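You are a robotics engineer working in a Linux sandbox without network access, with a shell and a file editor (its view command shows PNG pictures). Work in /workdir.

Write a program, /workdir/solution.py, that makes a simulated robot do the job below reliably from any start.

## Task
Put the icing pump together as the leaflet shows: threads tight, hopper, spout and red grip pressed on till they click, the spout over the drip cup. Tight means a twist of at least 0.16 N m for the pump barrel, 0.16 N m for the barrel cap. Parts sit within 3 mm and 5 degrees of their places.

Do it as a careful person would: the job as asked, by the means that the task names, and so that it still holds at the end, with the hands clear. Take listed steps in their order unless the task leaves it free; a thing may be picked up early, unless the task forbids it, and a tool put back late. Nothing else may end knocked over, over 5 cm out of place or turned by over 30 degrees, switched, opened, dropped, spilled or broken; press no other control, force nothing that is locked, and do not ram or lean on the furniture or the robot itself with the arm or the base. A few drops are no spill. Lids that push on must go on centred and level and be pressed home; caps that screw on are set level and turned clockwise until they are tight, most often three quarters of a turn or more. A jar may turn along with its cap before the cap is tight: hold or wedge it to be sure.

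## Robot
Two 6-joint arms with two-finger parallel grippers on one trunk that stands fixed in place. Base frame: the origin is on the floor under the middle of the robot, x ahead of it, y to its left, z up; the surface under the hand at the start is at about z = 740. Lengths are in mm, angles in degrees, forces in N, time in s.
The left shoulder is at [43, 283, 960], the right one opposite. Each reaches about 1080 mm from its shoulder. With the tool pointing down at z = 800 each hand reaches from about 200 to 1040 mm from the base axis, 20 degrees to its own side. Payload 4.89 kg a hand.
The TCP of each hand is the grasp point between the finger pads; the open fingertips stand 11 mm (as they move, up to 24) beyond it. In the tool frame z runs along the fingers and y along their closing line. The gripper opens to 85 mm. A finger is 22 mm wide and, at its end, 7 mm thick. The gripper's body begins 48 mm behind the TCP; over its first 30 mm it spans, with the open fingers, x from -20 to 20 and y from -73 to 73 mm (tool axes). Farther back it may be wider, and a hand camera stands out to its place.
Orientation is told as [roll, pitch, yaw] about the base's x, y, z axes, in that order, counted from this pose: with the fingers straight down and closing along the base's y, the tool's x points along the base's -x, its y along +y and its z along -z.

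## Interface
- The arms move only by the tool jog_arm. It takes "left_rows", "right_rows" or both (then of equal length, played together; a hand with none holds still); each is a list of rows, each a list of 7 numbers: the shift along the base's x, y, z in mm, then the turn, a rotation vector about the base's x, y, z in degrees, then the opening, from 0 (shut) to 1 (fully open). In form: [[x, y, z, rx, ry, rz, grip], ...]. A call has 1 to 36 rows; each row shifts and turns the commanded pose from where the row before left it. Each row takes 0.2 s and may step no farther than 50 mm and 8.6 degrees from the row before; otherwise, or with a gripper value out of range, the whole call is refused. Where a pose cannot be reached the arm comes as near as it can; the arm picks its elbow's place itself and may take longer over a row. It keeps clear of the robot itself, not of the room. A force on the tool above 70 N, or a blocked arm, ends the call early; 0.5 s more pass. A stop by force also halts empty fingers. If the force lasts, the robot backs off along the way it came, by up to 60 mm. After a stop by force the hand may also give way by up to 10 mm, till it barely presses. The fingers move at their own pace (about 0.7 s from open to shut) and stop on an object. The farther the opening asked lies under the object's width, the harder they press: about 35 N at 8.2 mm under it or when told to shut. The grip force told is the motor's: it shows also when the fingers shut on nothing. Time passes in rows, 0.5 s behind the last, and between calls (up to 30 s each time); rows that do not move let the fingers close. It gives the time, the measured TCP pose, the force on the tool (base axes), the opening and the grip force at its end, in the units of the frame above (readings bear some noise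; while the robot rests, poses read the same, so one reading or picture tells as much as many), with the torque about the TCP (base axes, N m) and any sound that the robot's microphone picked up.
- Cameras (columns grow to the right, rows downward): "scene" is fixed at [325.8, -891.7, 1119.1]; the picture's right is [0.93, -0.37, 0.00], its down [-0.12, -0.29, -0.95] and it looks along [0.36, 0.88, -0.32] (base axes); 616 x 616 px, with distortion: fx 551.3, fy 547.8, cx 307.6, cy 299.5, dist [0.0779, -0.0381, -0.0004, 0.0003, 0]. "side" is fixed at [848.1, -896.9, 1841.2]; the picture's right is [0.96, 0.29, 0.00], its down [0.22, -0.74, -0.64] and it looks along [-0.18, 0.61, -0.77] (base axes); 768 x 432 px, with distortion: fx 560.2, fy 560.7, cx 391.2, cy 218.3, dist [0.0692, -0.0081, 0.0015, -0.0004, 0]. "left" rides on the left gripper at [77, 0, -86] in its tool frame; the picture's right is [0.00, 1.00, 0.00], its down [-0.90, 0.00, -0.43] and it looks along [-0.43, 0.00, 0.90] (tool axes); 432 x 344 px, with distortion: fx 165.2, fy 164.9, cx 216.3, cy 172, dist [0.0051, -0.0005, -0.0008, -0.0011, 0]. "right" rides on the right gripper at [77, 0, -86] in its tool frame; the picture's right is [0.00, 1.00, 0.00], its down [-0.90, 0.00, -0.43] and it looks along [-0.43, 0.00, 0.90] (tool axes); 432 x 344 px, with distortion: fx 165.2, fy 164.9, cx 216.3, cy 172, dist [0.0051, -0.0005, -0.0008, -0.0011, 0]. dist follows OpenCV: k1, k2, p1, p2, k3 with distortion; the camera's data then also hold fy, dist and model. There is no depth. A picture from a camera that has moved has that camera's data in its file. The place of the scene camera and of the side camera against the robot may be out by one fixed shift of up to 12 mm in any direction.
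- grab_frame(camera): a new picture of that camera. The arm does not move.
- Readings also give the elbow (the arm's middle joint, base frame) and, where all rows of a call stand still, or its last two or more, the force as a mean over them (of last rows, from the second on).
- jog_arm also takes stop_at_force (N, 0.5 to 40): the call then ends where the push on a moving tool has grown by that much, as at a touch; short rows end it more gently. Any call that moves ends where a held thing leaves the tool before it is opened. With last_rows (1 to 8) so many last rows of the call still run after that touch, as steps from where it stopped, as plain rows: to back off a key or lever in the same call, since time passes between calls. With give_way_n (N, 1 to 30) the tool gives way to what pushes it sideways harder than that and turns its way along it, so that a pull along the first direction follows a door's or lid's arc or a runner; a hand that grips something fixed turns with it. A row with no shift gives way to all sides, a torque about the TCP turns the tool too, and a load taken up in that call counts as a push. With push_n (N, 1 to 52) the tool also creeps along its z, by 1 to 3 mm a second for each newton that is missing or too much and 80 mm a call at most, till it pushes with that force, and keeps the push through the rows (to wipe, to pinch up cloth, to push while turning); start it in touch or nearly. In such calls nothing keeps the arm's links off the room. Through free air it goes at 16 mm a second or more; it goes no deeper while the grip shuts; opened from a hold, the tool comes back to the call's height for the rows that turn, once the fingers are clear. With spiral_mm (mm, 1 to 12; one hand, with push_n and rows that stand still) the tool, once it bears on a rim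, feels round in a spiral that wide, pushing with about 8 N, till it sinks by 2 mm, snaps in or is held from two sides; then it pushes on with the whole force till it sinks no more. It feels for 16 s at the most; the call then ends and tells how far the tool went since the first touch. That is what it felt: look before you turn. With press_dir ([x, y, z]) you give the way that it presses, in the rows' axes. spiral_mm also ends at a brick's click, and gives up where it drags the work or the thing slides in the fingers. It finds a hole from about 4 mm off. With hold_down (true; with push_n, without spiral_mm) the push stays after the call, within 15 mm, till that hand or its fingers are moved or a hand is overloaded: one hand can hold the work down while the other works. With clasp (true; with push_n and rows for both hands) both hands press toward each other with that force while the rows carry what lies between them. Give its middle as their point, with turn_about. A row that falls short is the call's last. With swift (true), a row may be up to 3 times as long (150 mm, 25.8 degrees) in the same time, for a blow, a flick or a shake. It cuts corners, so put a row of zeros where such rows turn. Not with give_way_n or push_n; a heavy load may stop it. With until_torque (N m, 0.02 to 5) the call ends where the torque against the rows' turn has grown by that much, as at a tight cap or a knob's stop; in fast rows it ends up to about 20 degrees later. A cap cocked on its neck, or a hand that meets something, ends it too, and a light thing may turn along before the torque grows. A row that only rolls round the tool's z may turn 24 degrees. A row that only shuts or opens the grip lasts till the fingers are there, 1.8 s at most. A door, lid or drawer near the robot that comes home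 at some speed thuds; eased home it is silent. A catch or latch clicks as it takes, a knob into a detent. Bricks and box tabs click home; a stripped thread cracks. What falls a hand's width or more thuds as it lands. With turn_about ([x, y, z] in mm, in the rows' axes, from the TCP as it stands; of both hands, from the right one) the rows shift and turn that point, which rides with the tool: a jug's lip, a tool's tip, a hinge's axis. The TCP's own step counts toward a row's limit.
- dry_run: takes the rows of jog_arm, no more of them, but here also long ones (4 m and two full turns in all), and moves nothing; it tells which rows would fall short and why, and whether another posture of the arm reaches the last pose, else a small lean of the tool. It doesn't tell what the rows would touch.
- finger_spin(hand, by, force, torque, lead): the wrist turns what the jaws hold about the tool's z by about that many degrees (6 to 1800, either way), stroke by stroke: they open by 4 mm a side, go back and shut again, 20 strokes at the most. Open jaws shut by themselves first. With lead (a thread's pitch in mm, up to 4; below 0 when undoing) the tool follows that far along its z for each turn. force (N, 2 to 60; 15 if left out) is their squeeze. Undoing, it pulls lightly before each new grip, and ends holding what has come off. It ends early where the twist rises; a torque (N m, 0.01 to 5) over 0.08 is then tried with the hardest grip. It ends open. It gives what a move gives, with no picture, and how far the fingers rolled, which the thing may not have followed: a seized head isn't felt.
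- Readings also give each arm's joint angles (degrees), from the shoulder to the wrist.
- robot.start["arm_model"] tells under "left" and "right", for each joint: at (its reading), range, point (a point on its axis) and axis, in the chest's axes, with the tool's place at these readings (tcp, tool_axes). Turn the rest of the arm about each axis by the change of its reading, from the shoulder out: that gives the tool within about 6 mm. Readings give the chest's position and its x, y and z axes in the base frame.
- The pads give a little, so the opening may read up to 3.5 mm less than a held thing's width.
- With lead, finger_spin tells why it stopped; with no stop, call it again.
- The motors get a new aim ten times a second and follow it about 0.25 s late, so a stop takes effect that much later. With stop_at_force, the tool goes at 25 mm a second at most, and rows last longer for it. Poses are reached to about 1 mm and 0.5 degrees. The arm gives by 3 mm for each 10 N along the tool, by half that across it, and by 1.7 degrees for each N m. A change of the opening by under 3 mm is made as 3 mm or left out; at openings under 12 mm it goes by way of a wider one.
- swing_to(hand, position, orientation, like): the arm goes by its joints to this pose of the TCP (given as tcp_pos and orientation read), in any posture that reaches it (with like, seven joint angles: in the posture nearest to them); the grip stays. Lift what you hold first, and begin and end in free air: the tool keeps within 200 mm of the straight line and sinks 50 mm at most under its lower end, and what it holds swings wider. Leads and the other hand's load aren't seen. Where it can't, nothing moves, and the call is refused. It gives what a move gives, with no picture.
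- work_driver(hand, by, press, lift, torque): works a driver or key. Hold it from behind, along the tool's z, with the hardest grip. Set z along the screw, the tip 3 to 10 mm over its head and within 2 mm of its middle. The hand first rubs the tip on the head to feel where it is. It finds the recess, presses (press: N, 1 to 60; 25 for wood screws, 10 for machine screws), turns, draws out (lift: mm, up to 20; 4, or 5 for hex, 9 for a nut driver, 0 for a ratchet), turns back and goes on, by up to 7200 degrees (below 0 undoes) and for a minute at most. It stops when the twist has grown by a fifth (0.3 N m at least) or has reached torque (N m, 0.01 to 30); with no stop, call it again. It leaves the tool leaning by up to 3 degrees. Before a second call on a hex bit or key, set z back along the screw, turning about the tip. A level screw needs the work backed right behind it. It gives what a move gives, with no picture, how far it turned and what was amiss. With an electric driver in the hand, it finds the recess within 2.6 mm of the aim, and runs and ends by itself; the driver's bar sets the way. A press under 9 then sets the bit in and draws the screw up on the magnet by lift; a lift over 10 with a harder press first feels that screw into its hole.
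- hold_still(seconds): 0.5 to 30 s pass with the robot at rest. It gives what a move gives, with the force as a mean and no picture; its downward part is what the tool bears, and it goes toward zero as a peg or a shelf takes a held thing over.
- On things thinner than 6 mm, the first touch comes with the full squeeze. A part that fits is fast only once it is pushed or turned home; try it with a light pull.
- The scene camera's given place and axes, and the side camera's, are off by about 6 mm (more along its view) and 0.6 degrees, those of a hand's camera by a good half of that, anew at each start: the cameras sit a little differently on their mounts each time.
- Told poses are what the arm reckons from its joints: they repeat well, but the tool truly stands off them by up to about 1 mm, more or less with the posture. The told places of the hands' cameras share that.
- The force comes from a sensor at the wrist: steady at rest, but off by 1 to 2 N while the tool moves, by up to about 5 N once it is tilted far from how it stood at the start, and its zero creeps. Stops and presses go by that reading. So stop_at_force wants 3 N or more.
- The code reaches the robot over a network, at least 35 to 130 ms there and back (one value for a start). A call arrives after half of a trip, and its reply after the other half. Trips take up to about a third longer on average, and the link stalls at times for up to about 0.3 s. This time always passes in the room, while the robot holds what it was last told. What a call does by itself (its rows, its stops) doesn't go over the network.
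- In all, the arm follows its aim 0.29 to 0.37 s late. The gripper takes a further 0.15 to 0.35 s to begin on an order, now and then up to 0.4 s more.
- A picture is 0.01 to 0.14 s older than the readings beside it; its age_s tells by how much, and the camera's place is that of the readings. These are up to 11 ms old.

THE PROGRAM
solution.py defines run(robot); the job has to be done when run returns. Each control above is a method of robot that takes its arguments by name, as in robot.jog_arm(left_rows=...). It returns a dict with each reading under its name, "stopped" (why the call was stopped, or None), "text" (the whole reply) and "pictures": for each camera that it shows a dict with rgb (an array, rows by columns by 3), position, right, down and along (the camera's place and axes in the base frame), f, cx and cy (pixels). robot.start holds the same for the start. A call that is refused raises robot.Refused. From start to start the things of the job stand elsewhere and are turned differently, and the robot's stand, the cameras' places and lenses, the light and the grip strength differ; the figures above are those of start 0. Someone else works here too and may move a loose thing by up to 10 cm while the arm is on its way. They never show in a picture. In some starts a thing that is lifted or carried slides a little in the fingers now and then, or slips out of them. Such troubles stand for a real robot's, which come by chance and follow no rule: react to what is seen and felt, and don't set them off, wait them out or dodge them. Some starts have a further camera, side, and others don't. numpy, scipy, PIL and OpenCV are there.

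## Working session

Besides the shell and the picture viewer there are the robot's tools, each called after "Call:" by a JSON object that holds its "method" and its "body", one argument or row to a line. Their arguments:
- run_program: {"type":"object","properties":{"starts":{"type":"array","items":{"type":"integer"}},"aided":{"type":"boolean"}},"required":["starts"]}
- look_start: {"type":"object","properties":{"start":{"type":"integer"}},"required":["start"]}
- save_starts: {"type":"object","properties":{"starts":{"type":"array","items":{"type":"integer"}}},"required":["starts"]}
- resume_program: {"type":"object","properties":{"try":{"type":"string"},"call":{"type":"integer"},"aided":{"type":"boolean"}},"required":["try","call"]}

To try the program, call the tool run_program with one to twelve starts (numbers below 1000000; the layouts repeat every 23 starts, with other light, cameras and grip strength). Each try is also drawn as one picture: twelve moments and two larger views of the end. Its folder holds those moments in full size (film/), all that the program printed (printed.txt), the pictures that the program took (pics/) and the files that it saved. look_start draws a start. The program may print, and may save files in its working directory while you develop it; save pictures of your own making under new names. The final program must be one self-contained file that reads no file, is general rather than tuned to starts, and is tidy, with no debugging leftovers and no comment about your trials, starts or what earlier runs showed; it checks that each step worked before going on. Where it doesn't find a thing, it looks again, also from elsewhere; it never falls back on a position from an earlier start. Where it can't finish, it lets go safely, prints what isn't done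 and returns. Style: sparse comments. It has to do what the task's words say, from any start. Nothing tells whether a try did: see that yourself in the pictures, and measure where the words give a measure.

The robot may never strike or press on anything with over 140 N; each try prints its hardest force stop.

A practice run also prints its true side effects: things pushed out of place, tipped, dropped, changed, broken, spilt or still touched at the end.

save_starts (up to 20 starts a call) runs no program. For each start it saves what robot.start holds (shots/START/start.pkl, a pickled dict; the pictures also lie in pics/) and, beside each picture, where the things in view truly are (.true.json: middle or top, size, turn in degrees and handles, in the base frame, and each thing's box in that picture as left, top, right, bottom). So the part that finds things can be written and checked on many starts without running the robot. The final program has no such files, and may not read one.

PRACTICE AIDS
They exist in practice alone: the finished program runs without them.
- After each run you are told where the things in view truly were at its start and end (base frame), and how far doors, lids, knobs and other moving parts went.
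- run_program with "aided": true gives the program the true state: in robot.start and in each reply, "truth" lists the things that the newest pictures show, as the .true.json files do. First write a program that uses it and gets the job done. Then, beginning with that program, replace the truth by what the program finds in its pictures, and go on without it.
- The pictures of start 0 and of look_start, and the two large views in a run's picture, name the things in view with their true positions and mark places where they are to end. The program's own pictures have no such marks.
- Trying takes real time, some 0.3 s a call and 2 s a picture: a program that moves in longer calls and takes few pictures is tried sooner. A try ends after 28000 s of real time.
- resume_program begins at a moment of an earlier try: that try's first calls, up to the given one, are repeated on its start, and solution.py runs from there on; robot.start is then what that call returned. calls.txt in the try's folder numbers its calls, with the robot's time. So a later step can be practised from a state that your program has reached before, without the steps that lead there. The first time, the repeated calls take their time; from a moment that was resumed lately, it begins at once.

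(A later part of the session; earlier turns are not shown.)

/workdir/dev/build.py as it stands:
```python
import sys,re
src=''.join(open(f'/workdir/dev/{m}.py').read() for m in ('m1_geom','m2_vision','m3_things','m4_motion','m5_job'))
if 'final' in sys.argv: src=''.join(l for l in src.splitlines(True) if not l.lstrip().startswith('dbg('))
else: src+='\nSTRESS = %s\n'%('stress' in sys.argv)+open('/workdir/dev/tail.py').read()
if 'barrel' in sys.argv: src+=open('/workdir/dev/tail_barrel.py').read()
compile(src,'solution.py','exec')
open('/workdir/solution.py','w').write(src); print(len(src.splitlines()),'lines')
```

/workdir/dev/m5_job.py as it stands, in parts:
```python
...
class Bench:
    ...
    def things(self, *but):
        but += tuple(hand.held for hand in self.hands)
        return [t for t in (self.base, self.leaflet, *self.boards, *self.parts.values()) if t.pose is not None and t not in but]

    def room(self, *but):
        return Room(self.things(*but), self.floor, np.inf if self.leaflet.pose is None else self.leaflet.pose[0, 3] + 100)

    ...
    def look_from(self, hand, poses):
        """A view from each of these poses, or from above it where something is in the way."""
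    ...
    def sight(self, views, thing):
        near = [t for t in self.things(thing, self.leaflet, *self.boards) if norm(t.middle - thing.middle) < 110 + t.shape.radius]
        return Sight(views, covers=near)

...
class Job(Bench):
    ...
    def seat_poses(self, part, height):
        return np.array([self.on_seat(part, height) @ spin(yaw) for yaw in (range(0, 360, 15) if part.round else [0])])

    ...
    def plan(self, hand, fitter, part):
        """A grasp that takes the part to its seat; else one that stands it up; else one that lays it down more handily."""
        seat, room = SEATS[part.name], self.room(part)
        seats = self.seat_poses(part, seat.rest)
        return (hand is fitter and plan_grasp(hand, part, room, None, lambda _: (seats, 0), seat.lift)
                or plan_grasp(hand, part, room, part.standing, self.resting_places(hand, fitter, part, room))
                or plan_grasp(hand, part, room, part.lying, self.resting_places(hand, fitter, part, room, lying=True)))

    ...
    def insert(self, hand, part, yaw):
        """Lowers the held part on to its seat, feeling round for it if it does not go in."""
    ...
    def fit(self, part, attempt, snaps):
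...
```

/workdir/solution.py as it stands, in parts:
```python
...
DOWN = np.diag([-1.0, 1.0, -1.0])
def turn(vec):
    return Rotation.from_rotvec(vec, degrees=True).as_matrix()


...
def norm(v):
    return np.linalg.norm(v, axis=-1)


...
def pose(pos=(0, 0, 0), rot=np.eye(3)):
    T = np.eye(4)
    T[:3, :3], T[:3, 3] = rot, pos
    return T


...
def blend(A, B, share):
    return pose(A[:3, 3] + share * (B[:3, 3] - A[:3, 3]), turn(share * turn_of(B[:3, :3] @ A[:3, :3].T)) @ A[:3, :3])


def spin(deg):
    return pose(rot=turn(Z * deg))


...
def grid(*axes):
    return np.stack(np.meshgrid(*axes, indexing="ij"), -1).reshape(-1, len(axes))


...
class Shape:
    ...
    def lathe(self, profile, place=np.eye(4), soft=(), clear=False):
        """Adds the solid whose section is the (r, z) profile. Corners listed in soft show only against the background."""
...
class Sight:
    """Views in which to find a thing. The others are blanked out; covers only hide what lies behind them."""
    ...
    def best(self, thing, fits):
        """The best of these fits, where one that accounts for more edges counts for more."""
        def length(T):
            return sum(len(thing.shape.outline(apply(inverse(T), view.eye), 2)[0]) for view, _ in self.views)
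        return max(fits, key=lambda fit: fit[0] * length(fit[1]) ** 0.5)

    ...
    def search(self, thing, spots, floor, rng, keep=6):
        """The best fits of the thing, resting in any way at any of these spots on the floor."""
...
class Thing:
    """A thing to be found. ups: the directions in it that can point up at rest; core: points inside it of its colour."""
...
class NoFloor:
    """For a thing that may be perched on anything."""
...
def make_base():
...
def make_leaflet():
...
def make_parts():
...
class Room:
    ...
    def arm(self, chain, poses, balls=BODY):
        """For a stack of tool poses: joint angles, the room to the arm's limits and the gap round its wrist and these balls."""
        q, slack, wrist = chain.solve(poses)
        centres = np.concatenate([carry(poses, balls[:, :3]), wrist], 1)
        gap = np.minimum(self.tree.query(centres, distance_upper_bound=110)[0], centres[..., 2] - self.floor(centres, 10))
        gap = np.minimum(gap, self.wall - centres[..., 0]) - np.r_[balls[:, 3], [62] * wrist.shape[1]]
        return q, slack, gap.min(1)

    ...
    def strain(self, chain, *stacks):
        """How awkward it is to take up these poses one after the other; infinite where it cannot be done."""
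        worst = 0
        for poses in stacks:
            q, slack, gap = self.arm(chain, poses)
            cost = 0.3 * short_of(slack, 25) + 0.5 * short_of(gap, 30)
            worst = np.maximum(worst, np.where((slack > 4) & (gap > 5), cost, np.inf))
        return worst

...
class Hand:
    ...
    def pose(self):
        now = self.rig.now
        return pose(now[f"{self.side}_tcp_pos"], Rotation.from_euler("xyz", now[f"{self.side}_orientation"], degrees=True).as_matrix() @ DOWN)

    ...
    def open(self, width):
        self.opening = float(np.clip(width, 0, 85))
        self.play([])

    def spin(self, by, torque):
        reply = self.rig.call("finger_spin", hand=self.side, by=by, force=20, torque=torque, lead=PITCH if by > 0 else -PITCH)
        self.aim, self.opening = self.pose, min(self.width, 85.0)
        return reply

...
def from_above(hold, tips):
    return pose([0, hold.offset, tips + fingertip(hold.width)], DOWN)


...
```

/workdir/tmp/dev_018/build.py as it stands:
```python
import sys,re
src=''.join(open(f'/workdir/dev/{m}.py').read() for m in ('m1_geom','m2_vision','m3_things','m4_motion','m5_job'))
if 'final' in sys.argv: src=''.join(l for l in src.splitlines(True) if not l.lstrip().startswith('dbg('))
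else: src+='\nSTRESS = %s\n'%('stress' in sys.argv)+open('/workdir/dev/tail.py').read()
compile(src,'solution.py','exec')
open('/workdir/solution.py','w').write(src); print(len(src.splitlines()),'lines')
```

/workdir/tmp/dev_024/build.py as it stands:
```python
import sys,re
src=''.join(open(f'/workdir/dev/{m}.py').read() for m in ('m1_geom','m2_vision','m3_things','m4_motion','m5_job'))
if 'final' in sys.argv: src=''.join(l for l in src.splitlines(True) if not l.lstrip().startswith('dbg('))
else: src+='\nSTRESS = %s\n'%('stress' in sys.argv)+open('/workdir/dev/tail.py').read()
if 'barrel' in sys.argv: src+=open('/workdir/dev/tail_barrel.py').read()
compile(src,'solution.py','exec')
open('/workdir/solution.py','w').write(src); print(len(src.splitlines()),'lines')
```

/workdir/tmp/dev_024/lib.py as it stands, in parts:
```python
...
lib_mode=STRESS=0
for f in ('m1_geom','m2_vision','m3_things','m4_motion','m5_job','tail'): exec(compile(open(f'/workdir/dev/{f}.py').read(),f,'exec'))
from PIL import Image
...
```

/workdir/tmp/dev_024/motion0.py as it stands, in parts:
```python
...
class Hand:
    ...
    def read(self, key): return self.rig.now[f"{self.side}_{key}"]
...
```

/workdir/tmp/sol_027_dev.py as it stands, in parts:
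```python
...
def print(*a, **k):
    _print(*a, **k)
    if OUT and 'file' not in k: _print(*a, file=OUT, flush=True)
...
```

```bash
cd /workdir && (python -m pyflakes solution.py 2>&1 | head); python - <<'E'
import ast,re,collections
src=open('solution.py').read()
t=ast.parse(src)
names=collections.Counter(re.findall(r'[A-Za-z_][A-Za-z_0-9]*',src))
for n in ast.walk(t):
    if isinstance(n,(ast.FunctionDef,ast.ClassDef)) and names[n.name]<2: print('unused def',n.name)
# unused locals
for f in ast.walk(t):
    if isinstance(f,ast.FunctionDef):
        st={n.id for n in ast.walk(f) if isinstance(n,ast.Name) and isinstance(n.ctx,ast.Store)}|{a.arg for a in f.args.args}
        ld={n.id for n in ast.walk(f) if isinstance(n,ast.Name) and isinstance(n.ctx,ast.Load)}
        u=st-ld-{'_','self'}
        if u: print(f.name,f.lineno,u)
# attrs stored never loaded
st={n.attr for n in ast.walk(t) if isinstance(n,ast.Attribute) and isinstance(n.ctx,ast.Store)}
ld={n.attr for n in ast.walk(t) if isinstance(n,ast.Attribute) and isinstance(n.ctx,ast.Load)}
print(st-ld)
print(sorted((len(l),i+1) for i,l in enumerate(src.splitlines()))[-8:])
print([w for w in ('truth','open(','pickle','dbg','STRESS') if w in src])
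E
grep -n "open(" solution.py | head -20; ps aux --sort=-rss | head -5
```

```text
python3.13: No module named pyflakes
unused def run
unused def __call__
strain 818 {'q'}
set()
[(134, 724), (135, 363), (138, 695), (140, 1361), (140, 1380), (141, 358), (142, 861), (149, 1146)]
['open(']
949:    def open(self, width):
962:        self.open(width)
1134:            hand.open(85)
1373:        hand.open(grasp.opening)
1388:        hand.open(grasp.hold.squeeze)
1390:            hand.open(max(grasp.opening, hand.width + 8))
1475:        hand.open(opening)
USER       PID %CPU %MEM    VSZ   RSS TTY      STAT START   TIME COMMAND
root         1  0.4  0.3  66240 14068 ?        S<Ll Dec24   3:13 /process_api --firecracker-init --addr 0.0.0.0:2024 --max-ws-buffer-size 32768 --block-local-connections --log-vsock-port 5002 --control-vsock-port 5001 --listen-vsock-port 2024 --tcp-readiness-only --auth-required
agent     8247  0.0  0.1   7112  4224 ?        R    03:36   0:00 ps aux --sort=-rss
agent      445  0.0  0.0   6036  3436 ?        Ss   Dec24   0:00 bash /dev/fd/3
```

```bash
cd /workdir && awk 'length>128{print FILENAME":"FNR": "$0}' dev/m[1-5]_*.py
```

```text
dev/m1_geom.py:147:     one = np.array([(0, y + 6, z - 10, 13), (0, y + 8, z - 30, 14), (0, y + 16, z - 50, 19), (0, 45, -65, 22), (0, 12, -66, 24)])
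dev/m2_vision.py:43:         self.sheets += [grid(*zip(low, high)), grid(xs, [low[1], high[1]], [high[2] - 2]), grid([low[0], high[0]], ys, [high[2] - 2])]
dev/m2_vision.py:151:         self.told = pose(picture["position"], Rotation.from_matrix(np.array([picture[k] for k in ("right", "down", "along")]).T).as_matrix())
dev/m2_vision.py:156:         maps = cv2.initUndistortRectifyMap(K, np.array(picture.get("dist", [0.0] * 5), float), None, K, tuple(self.size), cv2.CV_32FC1)
dev/m2_vision.py:233:         cuts = [cv2.remap(self.soft, np.float32(line + k * along[:, None]), None, cv2.INTER_CUBIC) / self.WHITE for k in (-1, 0, 1)]
dev/m2_vision.py:251:         """The pose near T whose outline fits best. slack (mm, degrees, along axes) holds it back; a camera given is set right too."""
dev/m2_vision.py:261:                 rows.append(np.c_[world @ axes, np.radians(np.cross(pts - middle, world)) @ axes, -g, -np.radians(np.cross(seen, g))])
dev/m3_things.py:12:         self.name, self.shape, self.colour, self.tries, self.sure, self.reversible = name, shape, colour, tries, sure, reversible
dev/m3_things.py:100:     return Thing("leaflet", shape, "white", grid([-204, 204], [0.05, 0.15, 0.25, 0.35]) @ [[1, 0, 0], [0, 188, 263]] - [0, 96, 0],
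dev/m3_things.py:106:     barrel.lathe([(19.9, 14), (19.9, 63)], soft=(0, 1), clear=True).lathe([(16.4, 62.7), (19.9, 62.7), (19.9, 75), (16.4, 75)], soft=(0,))
dev/m3_things.py:110:     grip = Shape().lathe([(0, 12), (4.3, 12), (4.3, 0), (11, 0), (11, 11.8), (16.5, 14), (17.8, 16.5), (17.9, 23.3), (16.8, 25.5),
dev/m3_things.py:124:     lid = Shape().lathe([(0, 0), (37.5, 0), (39.6, 2), (39.6, 7), (46, 7), (46.2, 10.2), (9, 10.2), (9.8, 30), (0, 30)], soft=(2, 3))
dev/m3_things.py:135:         Thing("spout", spout, "grey", [(10, 15), (10, 35)], [(0, 0, 1), (1, 0.17, 0), (-1, 0.17, 0)], range(0, 360, 12), 90000, 0.25),
dev/m4_motion.py:31:         """These poses, raised on gentle slopes till the balls pass everything by need; if low, also sunk as far as they can be."""
dev/m4_motion.py:89:         return pose(now[f"{self.side}_tcp_pos"], Rotation.from_euler("xyz", now[f"{self.side}_orientation"], degrees=True).as_matrix() @ DOWN)
dev/m5_job.py:6: SEARCH_ORDER = ("ring", "collar", "outlet valve", "grip", "inlet valve", "cap", "lid", "hopper", "cup", "piston", "barrel", "spout")
dev/m5_job.py:52:         return self.look_from(hand, [pose([x + shift[0], hand.sign * (y + shift[1]), 925], turn(Z * hand.sign * yaw) @ DOWN) for x, y, yaw in stops])
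dev/m5_job.py:109:             dbg("calibrated", self.base, self.base.pose, sight.support(self.base, self.base.pose), hand.camera.error[:3, 3], turn_of(hand.camera.error[:3, :3]))
dev/m5_job.py:119:             sight, spots = self.sight(views, self.base), self.spots(self.base.middle - 150, self.base.middle + 150, off=self.fitted)
dev/m5_job.py:129:         near = [t for t in self.things(thing, self.leaflet, *self.boards) if norm(t.middle - thing.middle) < 110 + t.shape.radius]
dev/m5_job.py:139:                 fits += [(0.8 * support, T, False) for support, T, _ in sight.search(part, perches, NoFloor(), self.rng, keep=3)]
dev/m5_job.py:204:         dbg("hover base", self.base, T, sight.support(self.base, T), (T - self.base.pose)[:2, 3], self.base.moved(self.base.pose, T))
dev/m5_job.py:219:         dbg("in hand", part, U, sight.support(part, T), merit, (U - T)[:3, 3] @ tool[:3, :3], turn_of(U[:3, :3] @ T[:3, :3].T) @ tool[:3, :3], part.moved(T, U))
dev/m5_job.py:242:         seats, tools = self.seat_poses(part, seat.rest), [spin(side) @ from_above(hold, seat.tips + 2) for side in hold.sides or [0]]
dev/m5_job.py:250:         """Level places well inside the table's edges, in easy reach and with room for the part, and what speaks against each."""
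dev/m5_job.py:276:             return goals, costs + np.minimum(30, np.min([room.strain(hand.chain, goals @ top_end @ spin(a)) for a in range(0, 360, 45)], 0))
dev/m5_job.py:296:             part.pose = blend(part.pose, T, 0.5) if part.flat else self.sight(views + [view], part).fit(part, part.pose, reaches=(1.5, 1.5))
dev/m5_job.py:331:         """Takes the part so that it can be fitted, putting it down and taking it anew if need be. Gives its turn on the seat."""
dev/m5_job.py:343:             dbg("plan", hand.side, grasp and (round(grasp.cost, 1), grasp.hold, grasp.opening, grasp.seats, angle(grasp.tool[:3, 2], -Z), tilt_of(part.pose @ grasp.tool), grasp.goal[:3, 3], tilt_of(grasp.goal)))
```

```bash
cd /workdir && mkdir -p tmp/dev_027 && cp dev/m[1-5]_*.py tmp/dev_027/ && cp solution.py tmp/sol_final_a.py && python - <<'E'
def rep(f,a,b):
    s=open(f'dev/{f}.py').read(); assert s.count(a)==1,(f,a,s.count(a)); open(f'dev/{f}.py','w').write(s.replace(a,b))
rep('m2_vision','''        self.sheets += [grid(*zip(low, high)), grid(xs, [low[1], high[1]], [high[2] - 2]), grid([low[0], high[0]], ys, [high[2] - 2])]
''','''        rim = [high[2] - 2]
        self.sheets += [grid(*zip(low, high)), grid(xs, [low[1], high[1]], rim), grid([low[0], high[0]], ys, rim)]
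''')
rep('m2_vision','''        self.told = pose(picture["position"], Rotation.from_matrix(np.array([picture[k] for k in ("right", "down", "along")]).T).as_matrix())
''','''        axes = np.array([picture[k] for k in ("right", "down", "along")]).T
        self.told = pose(picture["position"], Rotation.from_matrix(axes).as_matrix())
''')
rep('m2_vision','''        maps = cv2.initUndistortRectifyMap(K, np.array(picture.get("dist", [0.0] * 5), float), None, K, tuple(self.size), cv2.CV_32FC1)
''','''        distortion = np.array(picture.get("dist", [0.0] * 5), float)
        maps = cv2.initUndistortRectifyMap(K, distortion, None, K, tuple(self.size), cv2.CV_32FC1)
''')
rep('m2_vision','''        cuts = [cv2.remap(self.soft, np.float32(line + k * along[:, None]), None, cv2.INTER_CUBIC) / self.WHITE for k in (-1, 0, 1)]
''','''        cuts = [cv2.remap(self.soft, np.float32(line + k * along[:, None]), None, cv2.INTER_CUBIC) / self.WHITE
                for k in (-1, 0, 1)]
''')
rep('m2_vision','''        """The pose near T whose outline fits best. slack (mm, degrees, along axes) holds it back; a camera given is set right too."""
''','''        """The pose near T whose outline fits best, held back by slack (mm, degrees). A camera given is set right too."""
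''')
rep('m2_vision','''                rows.append(np.c_[world @ axes, np.radians(np.cross(pts - middle, world)) @ axes, -g, -np.radians(np.cross(seen, g))])
''','''                lever = np.radians(np.cross(pts - middle, world))
                rows.append(np.c_[world @ axes, lever @ axes, -g, -np.radians(np.cross(seen, g))])
''')
rep('m3_things','''        self.name, self.shape, self.colour, self.tries, self.sure, self.reversible = name, shape, colour, tries, sure, reversible
''','''        self.name, self.shape, self.colour = name, shape, colour
        self.tries, self.sure, self.reversible = tries, sure, reversible
''')
rep('m3_things','''    return Thing("leaflet", shape, "white", grid([-204, 204], [0.05, 0.15, 0.25, 0.35]) @ [[1, 0, 0], [0, 188, 263]] - [0, 96, 0],
                 yaws=range(-100, -79, 2), tries=90000)
''','''    core = grid([-204, 204], [0.05, 0.15, 0.25, 0.35]) @ [[1, 0, 0], [0, 188, 263]] - [0, 96, 0]
    return Thing("leaflet", shape, "white", core, yaws=range(-100, -79, 2), tries=90000)
''')
rep('m3_things','''soft=(0, 1), clear=True).lathe([(16.4, 62.7)''','''soft=(0, 1), clear=True)
    barrel.lathe([(16.4, 62.7)''')
rep('m3_things','''(17.8, 16.5), (17.9, 23.3), (16.8, 25.5),
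                          (12.2, 29), (0, 30)]''','''(17.8, 16.5),
                          (17.9, 23.3), (16.8, 25.5), (12.2, 29), (0, 30)]''')
rep('m3_things','''(9, 10.2), (9.8, 30), (0, 30)], soft=(2, 3))''','''(9, 10.2), (9.8, 30), (0, 30)],
                        soft=(2, 3))''')
rep('m3_things','''(-1, 0.17, 0)], range(0, 360, 12), 90000, 0.25),''','''(-1, 0.17, 0)],
              yaws=range(0, 360, 12), tries=90000, sure=0.25),''')
rep('m4_motion','''"""These poses, raised on gentle slopes till the balls pass everything by need; if low, also sunk as far as they can be."""''',
 '''"""These poses, raised on gentle slopes till the balls pass everything by need; if low, also sunk where they can be."""''')
rep('m4_motion','''        return pose(now[f"{self.side}_tcp_pos"], Rotation.from_euler("xyz", now[f"{self.side}_orientation"], degrees=True).as_matrix() @ DOWN)
''','''        rot = Rotation.from_euler("xyz", now[f"{self.side}_orientation"], degrees=True).as_matrix()
        return pose(now[f"{self.side}_tcp_pos"], rot @ DOWN)
''')
rep('m4_motion','''            q, slack, gap = self.arm(chain, poses)
            cost = 0.3''','''            _, slack, gap = self.arm(chain, poses)
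            cost = 0.3''')
rep('m1_geom','''(0, y + 16, z - 50, 19), (0, 45''','''(0, y + 16, z - 50, 19),
                    (0, 45''')
rep('m5_job','''"cap", "lid", "hopper", "cup", "piston"''','''"cap",
                "lid", "hopper", "cup", "piston"''')
rep('m5_job','''        return self.look_from(hand, [pose([x + shift[0], hand.sign * (y + shift[1]), 925], turn(Z * hand.sign * yaw) @ DOWN) for x, y, yaw in stops])
''','''        poses = [pose([x + shift[0], hand.sign * (y + shift[1]), 925], turn(Z * hand.sign * yaw) @ DOWN) for x, y, yaw in stops]
        return self.look_from(hand, poses)
''')
rep('m5_job','''            sight, spots = self.sight(views, self.base), self.spots(self.base.middle - 150, self.base.middle + 150, off=self.fitted)
''','''            sight = self.sight(views, self.base)
            spots = self.spots(self.base.middle - 150, self.base.middle + 150, off=self.fitted)
''')
rep('m5_job','''        near = [t for t in self.things(thing, self.leaflet, *self.boards) if norm(t.middle - thing.middle) < 110 + t.shape.radius]
        return Sight(views, covers=near)
''','''        others = self.things(thing, self.leaflet, *self.boards)
        return Sight(views, covers=[t for t in others if norm(t.middle - thing.middle) < 110 + t.shape.radius])
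''')
rep('m5_job','''                fits += [(0.8 * support, T, False) for support, T, _ in sight.search(part, perches, NoFloor(), self.rng, keep=3)]
''','''                perched = sight.search(part, perches, NoFloor(), self.rng, keep=3)
                fits += [(0.8 * support, T, False) for support, T, _ in perched]
''')
rep('m5_job','''        seats, tools = self.seat_poses(part, seat.rest), [spin(side) @ from_above(hold, seat.tips + 2) for side in hold.sides or [0]]
''','''        seats = self.seat_poses(part, seat.rest)
        tools = [spin(side) @ from_above(hold, seat.tips + 2) for side in hold.sides or [0]]
''')
rep('m5_job','''"""Level places well inside the table's edges, in easy reach and with room for the part, and what speaks against each."""''',
 '''"""Level places well inside the table's edges, in easy reach and with room for the part, and their costs."""''')
rep('m5_job','''            return goals, costs + np.minimum(30, np.min([room.strain(hand.chain, goals @ top_end @ spin(a)) for a in range(0, 360, 45)], 0))
''','''            strain = np.min([room.strain(hand.chain, goals @ top_end @ spin(a)) for a in range(0, 360, 45)], 0)
            return goals, costs + np.minimum(30, strain)
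''')
rep('m5_job','''            part.pose = blend(part.pose, T, 0.5) if part.flat else self.sight(views + [view], part).fit(part, part.pose, reaches=(1.5, 1.5))
''','''            sight = self.sight(views + [view], part)
            part.pose = blend(part.pose, T, 0.5) if part.flat else sight.fit(part, part.pose, reaches=(1.5, 1.5))
''')
rep('m5_job','''"""Takes the part so that it can be fitted, putting it down and taking it anew if need be. Gives its turn on the seat."""''',
 '''"""Takes the part so that it can be fitted, regripping it if need be. Gives its turn on the seat."""''')
E
python dev/build.py final && awk 'length>128{print FNR": "length}' solution.py; diff tmp/sol_final_a.py solution.py | grep -c '^>' ; sed -n '/def pick/,/def set_down/p' dev/m5_job.py | head -20; cd dev && python -c "
import sys; sys.path.insert(0,'/workdir')
import solution as s
p=s.make_parts(); s.make_leaflet(); s.make_base(); print(len(p), p['barrel'].shape.radius)"; rm -rf /workdir/__pycache__
```

```text
1621 lines
47
    def pick(self, hand, part, grasp, views, trusting):
        hand.open(grasp.opening)
        hand.travel(backed(part.pose @ grasp.tool, 50), self.room())
        view = hand.view()
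        sight = self.sight([view], part)
        T = sight.fit(part, part.pose, FLAT if part.flat else (3, 3, 0.5, 1, 1, 2), (3, 2, 1.5, 1.5), slide=2)
        moved = norm(apply(T, part.shape.centre) - part.middle)
        dbg("pre-grasp", part, T, sight.support(part, T), (T - part.pose)[:3, 3])
        if moved < 3 and sight.support(part, T) > 0.12:
            sight = self.sight(views + [view], part)
            part.pose = blend(part.pose, T, 0.5) if part.flat else sight.fit(part, part.pose, reaches=(1.5, 1.5))
        elif not trusting:
            raise Trouble("it has moved")
        T = part.pose @ grasp.tool
        if hand.feel(backed(T, 12), 6, step=5) or hand.feel(T, 6):
            if norm(hand.pose[:3, 3] - T[:3, 3]) > 2.5:
                raise Trouble("the fingers met something")
            hand.go(backed(hand.aim, 1.5))
        hand.open(grasp.hold.squeeze)
        dbg("gripped", hand.width, hand.rig.now[hand.side + "_grip_force"])
12 43.68077380266975
```

Call:
{"method": "run_program", "body": {
  "starts": [414,415,416,417,418,419,420,421]
}}

```text
start 414: the program ran to its end; ended at 1271 s after 459 calls; force stops 0; side effects: none; picture: runs/028_start414/film.png
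truly, at the start (base frame, mm): pump base middle [648.0, 61.0, 777.0], turned 172.0 degrees; inlet valve middle [495.0, 190.0, 759.0], turned 120.0 degrees; outlet valve middle [705.0, 233.0, 769.0], turned -131.0 degrees; gasket ring middle [659.0, 299.0, 754.0], turned -21.0 degrees; hopper lid middle [540.0, 405.0, 765.0], turned 24.0 degrees; drip cup middle [739.0, 288.0, 765.0], turned 168.0 degrees; piston middle [665.0, -238.0, 800.0], turned 37.0 degrees; stroke collar middle [519.0, -317.0, 747.0], turned -147.0 degrees; hopper middle [738.0, 431.0, 794.0], turned -167.0 degrees; pump barrel middle [549.0, -217.0, 771.0], turned -31.0 degrees; barrel cap middle [727.0, -416.0, 756.0], turned 110.0 degrees; plunger grip middle [618.0, -474.0, 755.0], turned -81.0 degrees; spout middle [849.0, -317.0, 758.0], turned 11.0 degrees; barrel board middle [675.0, -280.0, 756.0], turned -90.0 degrees; hopper board middle [679.0, 325.0, 751.0], turned -89.0 degrees
truly, at the end (base frame, mm): pump base middle [648.0, 61.0, 777.0], turned 172.0 degrees; inlet valve middle [720.0, 20.0, 809.0], turned 90.0 degrees; outlet valve middle [559.0, 43.0, 809.0], turned 4.0 degrees; gasket ring middle [721.0, 20.0, 794.0], turned -123.0 degrees; hopper lid middle [721.0, 19.0, 895.0], turned -100.0 degrees; drip cup middle [570.0, 119.0, 773.0], turned -140.0 degrees; piston middle [634.0, 33.0, 850.0], turned -116.0 degrees; stroke collar middle [634.0, 33.0, 878.0], turned 101.0 degrees; hopper middle [721.0, 20.0, 843.0], turned -125.0 degrees; pump barrel middle [634.0, 33.0, 828.0], turned 157.0 degrees; barrel cap middle [634.0, 33.0, 863.0], turned -91.0 degrees; plunger grip middle [634.0, 33.0, 903.0], turned 77.0 degrees; spout middle [564.0, 75.0, 830.0],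 turned 172.0 degrees; hopper board middle [679.0, 325.0, 751.0], turned -89.0 degrees
hopper: the hopper slipped out
The pump is assembled.

start 415: the program ran to its end; ended at 1229 s after 432 calls; force stops 0; side effects: none; picture: runs/028_start415/film.png
truly, at the start (base frame, mm): pump base middle [694.0, -16.0, 777.0], turned -92.0 degrees; inlet valve middle [638.0, 172.0, 769.0], turned 166.0 degrees; outlet valve middle [807.0, 274.0, 769.0], turned 98.0 degrees; gasket ring middle [676.0, 263.0, 754.0], turned 26.0 degrees; hopper lid middle [569.0, 311.0, 761.0], turned 8.0 degrees; drip cup middle [762.0, 166.0, 765.0], turned -13.0 degrees; piston middle [802.0, -268.0, 800.0], turned 35.0 degrees; stroke collar middle [565.0, -407.0, 751.0], turned 98.0 degrees; hopper middle [757.0, 416.0, 794.0], turned -47.0 degrees; pump barrel middle [723.0, -493.0, 762.0], turned -114.0 degrees; barrel cap middle [646.0, -193.0, 756.0], turned 81.0 degrees; plunger grip middle [936.0, -281.0, 755.0], turned 75.0 degrees; spout middle [889.0, -426.0, 757.0], turned 147.0 degrees; barrel board middle [725.0, -330.0, 756.0], turned -90.0 degrees; hopper board middle [730.0, 294.0, 751.0], turned -89.0 degrees
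truly, at the end (base frame, mm): pump base middle [694.0, -16.0, 777.0], turned -92.0 degrees; inlet valve middle [726.0, 61.0, 809.0], turned -165.0 degrees; outlet valve middle [720.0, -102.0, 809.0], turned -179.0 degrees; gasket ring middle [726.0, 61.0, 794.0], turned 27.0 degrees; hopper lid middle [726.0, 61.0, 895.0], turned -83.0 degrees; drip cup middle [644.0, -98.0, 773.0], turned 18.0 degrees; piston middle [724.0, -26.0, 850.0], turned 107.0 degrees; stroke collar middle [723.0, -27.0, 878.0], turned 134.0 degrees; hopper middle [726.0, 61.0, 843.0], turned -142.0 degrees; pump barrel middle [723.0, -27.0, 828.0], turned -96.0 degrees; barrel cap middle [723.0, -27.0, 863.0], turned -12.0 degrees; plunger grip middle [724.0, -26.0, 903.0], turned -148.0 degrees; spout middle [688.0, -100.0, 830.0], turned -92.0 degrees
The pump is assembled.

start 416: the program ran to its end; ended at 1286 s after 452 calls; force stops 0; side effects: none; picture: runs/028_start416/film.png
truly, at the start (base frame, mm): pump base middle [662.0, 87.0, 777.0], turned 0.0 degrees; inlet valve middle [609.0, 203.0, 750.0], turned 39.0 degrees; outlet valve middle [721.0, 284.0, 769.0], turned -53.0 degrees; gasket ring middle [701.0, 370.0, 754.0], turned -89.0 degrees; hopper lid middle [524.0, 382.0, 755.0], turned -6.0 degrees; drip cup middle [797.0, 311.0, 765.0], turned -89.0 degrees; piston middle [696.0, -136.0, 800.0], turned -167.0 degrees; stroke collar middle [608.0, -195.0, 757.0], turned 145.0 degrees; hopper middle [793.0, 495.0, 794.0], turned -134.0 degrees; pump barrel middle [902.0, -183.0, 761.0], turned -97.0 degrees; barrel cap middle [828.0, -232.0, 758.0], turned 117.0 degrees; plunger grip middle [643.0, -415.0, 755.0], turned 41.0 degrees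; spout middle [756.0, -378.0, 758.0], turned -80.0 degrees; hopper board middle [711.0, 385.0, 751.0], turned -89.0 degrees; barrel board middle [726.0, -227.0, 756.0], turned -89.0 degrees; pump leaflet middle [994.0, 80.0, 873.0], turned -91.0 degrees
truly, at the end (base frame, mm): pump base middle [662.0, 87.0, 777.0], turned 0.0 degrees; inlet valve middle [584.0, 116.0, 809.0], turned 28.0 degrees; outlet valve middle [747.0, 118.0, 809.0], turned 126.0 degrees; gasket ring middle [584.0, 117.0, 794.0], turned 80.0 degrees; hopper lid middle [584.0, 116.0, 895.0], turned -7.0 degrees; drip cup middle [748.0, 42.0, 773.0], turned 162.0 degrees; piston middle [672.0, 117.0, 850.0], turned -24.0 degrees; stroke collar middle [672.0, 117.0, 878.0], turned 169.0 degrees; hopper middle [584.0, 116.0, 843.0], turned -133.0 degrees; pump barrel middle [672.0, 117.0, 828.0], turned 42.0 degrees; barrel cap middle [672.0, 117.0, 863.0], turned -8.0 degrees; plunger grip middle [672.0, 117.0, 903.0], turned 91.0 degrees; spout middle [747.0, 85.0, 830.0], turned 0.0 degrees; hopper board middle [711.0, 385.0, 751.0], turned -89.0 degrees
The pump is assembled.

start 417: the program ran to its end; ended at 1144 s after 406 calls; force stops 0; side effects: none; picture: runs/028_start417/film.png
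truly, at the start (base frame, mm): pump base middle [714.0, 98.0, 777.0], turned 161.0 degrees; inlet valve middle [587.0, 296.0, 769.0], turned 27.0 degrees; outlet valve middle [699.0, 265.0, 769.0], turned 81.0 degrees; gasket ring middle [708.0, 504.0, 754.0], turned 27.0 degrees; hopper lid middle [545.0, 419.0, 761.0], turned 113.0 degrees; drip cup middle [797.0, 307.0, 765.0], turned -90.0 degrees; piston middle [663.0, -268.0, 800.0], turned 49.0 degrees; stroke collar middle [597.0, -231.0, 757.0], turned 0.0 degrees; hopper middle [796.0, 395.0, 794.0], turned -8.0 degrees; pump barrel middle [838.0, -190.0, 769.0], turned 61.0 degrees; barrel cap middle [560.0, -94.0, 758.0], turned 115.0 degrees; plunger grip middle [571.0, -392.0, 755.0], turned -107.0 degrees; spout middle [807.0, -340.0, 755.0], turned -18.0 degrees; barrel board middle [695.0, -207.0, 756.0], turned -92.0 degrees; hopper board middle [713.0, 382.0, 751.0], turned -90.0 degrees
truly, at the end (base frame, mm): pump base middle [714.0, 98.0, 777.0], turned 161.0 degrees; inlet valve middle [778.0, 44.0, 809.0], turned -175.0 degrees; outlet valve middle [624.0, 98.0, 809.0], turned -49.0 degrees; gasket ring middle [778.0, 44.0, 794.0], turned -176.0 degrees; hopper lid middle [778.0, 44.0, 895.0], turned -1.0 degrees; drip cup middle [649.0, 170.0, 773.0], turned -133.0 degrees; piston middle [695.0, 73.0, 850.0], turned 95.0 degrees; stroke collar middle [696.0, 73.0, 878.0], turned 45.0 degrees; hopper middle [778.0, 44.0, 843.0], turned 174.0 degrees; pump barrel middle [695.0, 73.0, 828.0], turned -172.0 degrees; barrel cap middle [695.0, 73.0, 863.0], turned 0.0 degrees; plunger grip middle [695.0, 73.0, 903.0], turned 48.0 degrees; spout middle [635.0, 128.0, 830.0], turned 160.0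 degrees; hopper board middle [713.0, 382.0, 751.0], turned -90.0 degrees
The pump is assembled.

start 418: the program ran to its end; ended at 2167 s after 928 calls; force stops 0; side effects: none; picture: runs/028_start418/film.png
truly, at the start (base frame, mm): pump base middle [608.0, 81.0, 777.0], turned 119.0 degrees; inlet valve middle [894.0, 460.0, 759.0], turned -128.0 degrees; outlet valve middle [669.0, 500.0, 769.0], turned 140.0 degrees; gasket ring middle [714.0, 370.0, 754.0], turned -90.0 degrees; hopper lid middle [621.0, 422.0, 765.0], turned -95.0 degrees; drip cup middle [793.0, 358.0, 765.0], turned 168.0 degrees; piston middle [719.0, -151.0, 800.0], turned 55.0 degrees; stroke collar middle [621.0, -207.0, 757.0], turned -166.0 degrees; hopper middle [772.0, 492.0, 794.0], turned -87.0 degrees; pump barrel middle [843.0, -164.0, 771.0], turned 115.0 degrees; barrel cap middle [874.0, -271.0, 756.0], turned -110.0 degrees; plunger grip middle [905.0, -360.0, 755.0], turned 64.0 degrees; spout middle [704.0, -380.0, 757.0], turned 161.0 degrees; hopper board middle [724.0, 385.0, 751.0], turned -90.0 degrees; barrel board middle [725.0, -230.0, 756.0], turned -90.0 degrees
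truly, at the end (base frame, mm): pump base middle [608.0, 81.0, 777.0], turned 119.0 degrees; inlet valve middle [894.0, 460.0, 759.0], turned -128.0 degrees; outlet valve middle [669.0, 500.0, 769.0], turned 140.0 degrees; gasket ring middle [714.0, 370.0, 754.0], turned -90.0 degrees; hopper lid middle [621.0, 422.0, 765.0], turned -95.0 degrees; drip cup middle [793.0, 358.0, 765.0], turned 168.0 degrees; piston middle [577.0, 75.0, 850.0], turned -172.0 degrees; stroke collar middle [621.0, -207.0, 757.0], turned -166.0 degrees; hopper middle [772.0, 492.0, 794.0], turned -87.0 degrees; pump barrel middle [577.0, 76.0, 828.0], turned 59.0 degrees; barrel cap middle [874.0, -271.0, 756.0], turned -110.0 degrees; plunger grip middle [905.0, -360.0, 755.0], turned 64.0 degrees; spout middle [704.0, -380.0, 757.0], turned 161.0 degrees; hopper board middle [724.0, 385.0, 751.0], turned -90.0 degrees
piston: it is not in its place
piston: the piston is not to be seen
piston: the piston is not to be seen
piston: the piston is not to be seen
piston: the piston is not to be seen
piston: the grip missed
piston: the piston is not to be seen
piston: the piston is not to be seen
Not done: piston, cap, collar, grip, inlet valve, outlet valve, ring, cup, spout, hopper, lid

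start 419: the program ran to its end; ended at 1379 s after 478 calls; force stops 0; side effects: none; picture: runs/028_start419/film.png
truly, at the start (base frame, mm): pump base middle [582.0, 46.0, 777.0], turned 29.0 degrees; inlet valve middle [584.0, 223.0, 769.0], turned 21.0 degrees; outlet valve middle [681.0, 215.0, 769.0], turned 29.0 degrees; gasket ring middle [665.0, 325.0, 754.0], turned -90.0 degrees; hopper lid middle [555.0, 383.0, 765.0], turned 163.0 degrees; drip cup middle [742.0, 246.0, 765.0], turned -4.0 degrees; piston middle [713.0, -174.0, 800.0], turned -170.0 degrees; stroke collar middle [537.0, -335.0, 757.0], turned 2.0 degrees; hopper middle [750.0, 400.0, 794.0], turned -90.0 degrees; pump barrel middle [656.0, -426.0, 767.0], turned -61.0 degrees; barrel cap middle [817.0, -395.0, 755.0], turned -80.0 degrees; plunger grip middle [552.0, -452.0, 755.0], turned 67.0 degrees; spout middle [823.0, -301.0, 758.0], turned 58.0 degrees; hopper board middle [675.0, 340.0, 751.0], turned -90.0 degrees; barrel board middle [675.0, -280.0, 756.0], turned -90.0 degrees; pump leaflet middle [942.0, 61.0, 873.0], turned -89.0 degrees
truly, at the end (base frame, mm): pump base middle [582.0, 46.0, 777.0], turned 29.0 degrees; inlet valve middle [498.0, 35.0, 809.0], turned -48.0 degrees; outlet valve middle [641.0, 114.0, 809.0], turned 173.0 degrees; gasket ring middle [499.0, 35.0, 794.0], turned -63.0 degrees; hopper lid middle [498.0, 35.0, 895.0], turned -162.0 degrees; drip cup middle [678.0, 46.0, 773.0], turned -126.0 degrees; piston middle [577.0, 77.0, 850.0], turned 121.0 degrees; stroke collar middle [577.0, 78.0, 878.0], turned 170.0 degrees; hopper middle [499.0, 35.0, 843.0], turned -70.0 degrees; pump barrel middle [576.0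, 77.0, 828.0], turned 37.0 degrees; barrel cap middle [576.0, 77.0, 863.0], turned 154.0 degrees; plunger grip middle [577.0, 77.0, 903.0], turned 6.0 degrees; spout middle [657.0, 85.0, 830.0], turned 28.0 degrees; hopper board middle [675.0, 340.0, 751.0], turned -90.0 degrees
piston: the piston slipped out
spout: the spout slipped out
The pump is assembled.

start 420: the program ran to its end; ended at 1382 s after 475 calls; force stops 0; side effects: none; picture: runs/028_start420/film.png
truly, at the start (base frame, mm): pump base middle [613.0, 56.0, 777.0], turned 171.0 degrees; inlet valve middle [878.0, 484.0, 759.0], turned -135.0 degrees; outlet valve middle [756.0, 298.0, 769.0], turned -20.0 degrees; gasket ring middle [686.0, 364.0, 754.0], turned -135.0 degrees; hopper lid middle [623.0, 480.0, 765.0], turned 2.0 degrees; drip cup middle [777.0, 349.0, 765.0], turned -90.0 degrees; piston middle [644.0, -255.0, 800.0], turned 154.0 degrees; stroke collar middle [559.0, -275.0, 751.0], turned 98.0 degrees; hopper middle [786.0, 515.0, 794.0], turned 40.0 degrees; pump barrel middle [811.0, -173.0, 772.0], turned -78.0 degrees; barrel cap middle [891.0, -318.0, 748.0], turned 151.0 degrees; plunger grip middle [815.0, -250.0, 765.0], turned 130.0 degrees; spout middle [725.0, -357.0, 757.0], turned 90.0 degrees; barrel board middle [717.0, -229.0, 756.0], turned -90.0 degrees
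truly, at the end (base frame, mm): pump base middle [613.0, 56.0, 777.0], turned 171.0 degrees; inlet valve middle [685.0, 15.0, 809.0], turned 28.0 degrees; outlet valve middle [524.0, 39.0, 809.0], turned 16.0 degrees; gasket ring middle [685.0, 15.0, 794.0], turned 65.0 degrees; hopper lid middle [686.0, 15.0, 895.0], turned 171.0 degrees; drip cup middle [535.0, 115.0, 773.0], turned -180.0 degrees; piston middle [598.0, 28.0, 850.0], turned 40.0 degrees; stroke collar middle [599.0, 28.0, 878.0], turned -147.0 degrees; hopper middle [685.0, 14.0, 843.0], turned -148.0 degrees; pump barrel middle [598.0, 28.0, 828.0], turned -172.0 degrees; barrel cap middle [598.0, 28.0, 863.0], turned 156.0 degrees; plunger grip middle [598.0, 28.0, 903.0], turned 4.0 degrees; spout middle [529.0, 71.0, 830.0], turned 171.0 degrees; hopper board middle [725.0, 390.0, 751.0], turned -90.0 degrees
spout: the spout slipped out
The pump is assembled.

start 421: the program ran to its end; ended at 1284 s after 448 calls; force stops 0; side effects: none; picture: runs/028_start421/film.png
truly, at the start (base frame, mm): pump base middle [606.0, 17.0, 777.0], turned -76.0 degrees; inlet valve middle [494.0, 206.0, 759.0], turned -31.0 degrees; outlet valve middle [714.0, 235.0, 769.0], turned 126.0 degrees; gasket ring middle [670.0, 316.0, 754.0], turned -91.0 degrees; hopper lid middle [529.0, 361.0, 763.0], turned -121.0 degrees; drip cup middle [758.0, 298.0, 765.0], turned -174.0 degrees; piston middle [729.0, -343.0, 800.0], turned 114.0 degrees; stroke collar middle [546.0, -296.0, 757.0], turned 113.0 degrees; hopper middle [687.0, 445.0, 794.0], turned -41.0 degrees; pump barrel middle [837.0, -426.0, 766.0], turned -108.0 degrees; barrel cap middle [777.0, -197.0, 758.0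], turned 47.0 degrees; plunger grip middle [526.0, -480.0, 755.0], turned -110.0 degrees; spout middle [680.0, -428.0, 758.0], turned -122.0 degrees; barrel board middle [675.0, -280.0, 756.0], turned -90.0 degrees; hopper board middle [680.0, 330.0, 751.0], turned -91.0 degrees; pump leaflet middle [945.0, 27.0, 873.0], turned -91.0 degrees
truly, at the end (base frame, mm): pump base middle [606.0, 16.0, 777.0], turned -76.0 degrees; inlet valve middle [615.0, 100.0, 809.0], turned -17.0 degrees; outlet valve middle [656.0, -58.0, 809.0], turned -151.0 degrees; gasket ring middle [616.0, 100.0, 794.0], turned 61.0 degrees; hopper lid middle [617.0, 99.0, 895.0], turned 161.0 degrees; drip cup middle [582.0, -77.0, 773.0], turned -143.0 degrees; piston middle [638.0, 15.0, 850.0], turned 165.0 degrees; stroke collar middle [638.0, 14.0, 878.0], turned -118.0 degrees; hopper middle [616.0, 99.0, 843.0], turned -97.0 degrees; pump barrel middle [638.0, 14.0, 828.0], turned -113.0 degrees; barrel cap middle [638.0, 14.0, 863.0], turned -61.0 degrees; plunger grip middle [638.0, 15.0, 903.0], turned 166.0 degrees; spout middle [625.0, -66.0, 830.0], turned -76.0 degrees; hopper board middle [680.0, 330.0, 751.0], turned -91.0 degrees
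The pump is assembled.
```

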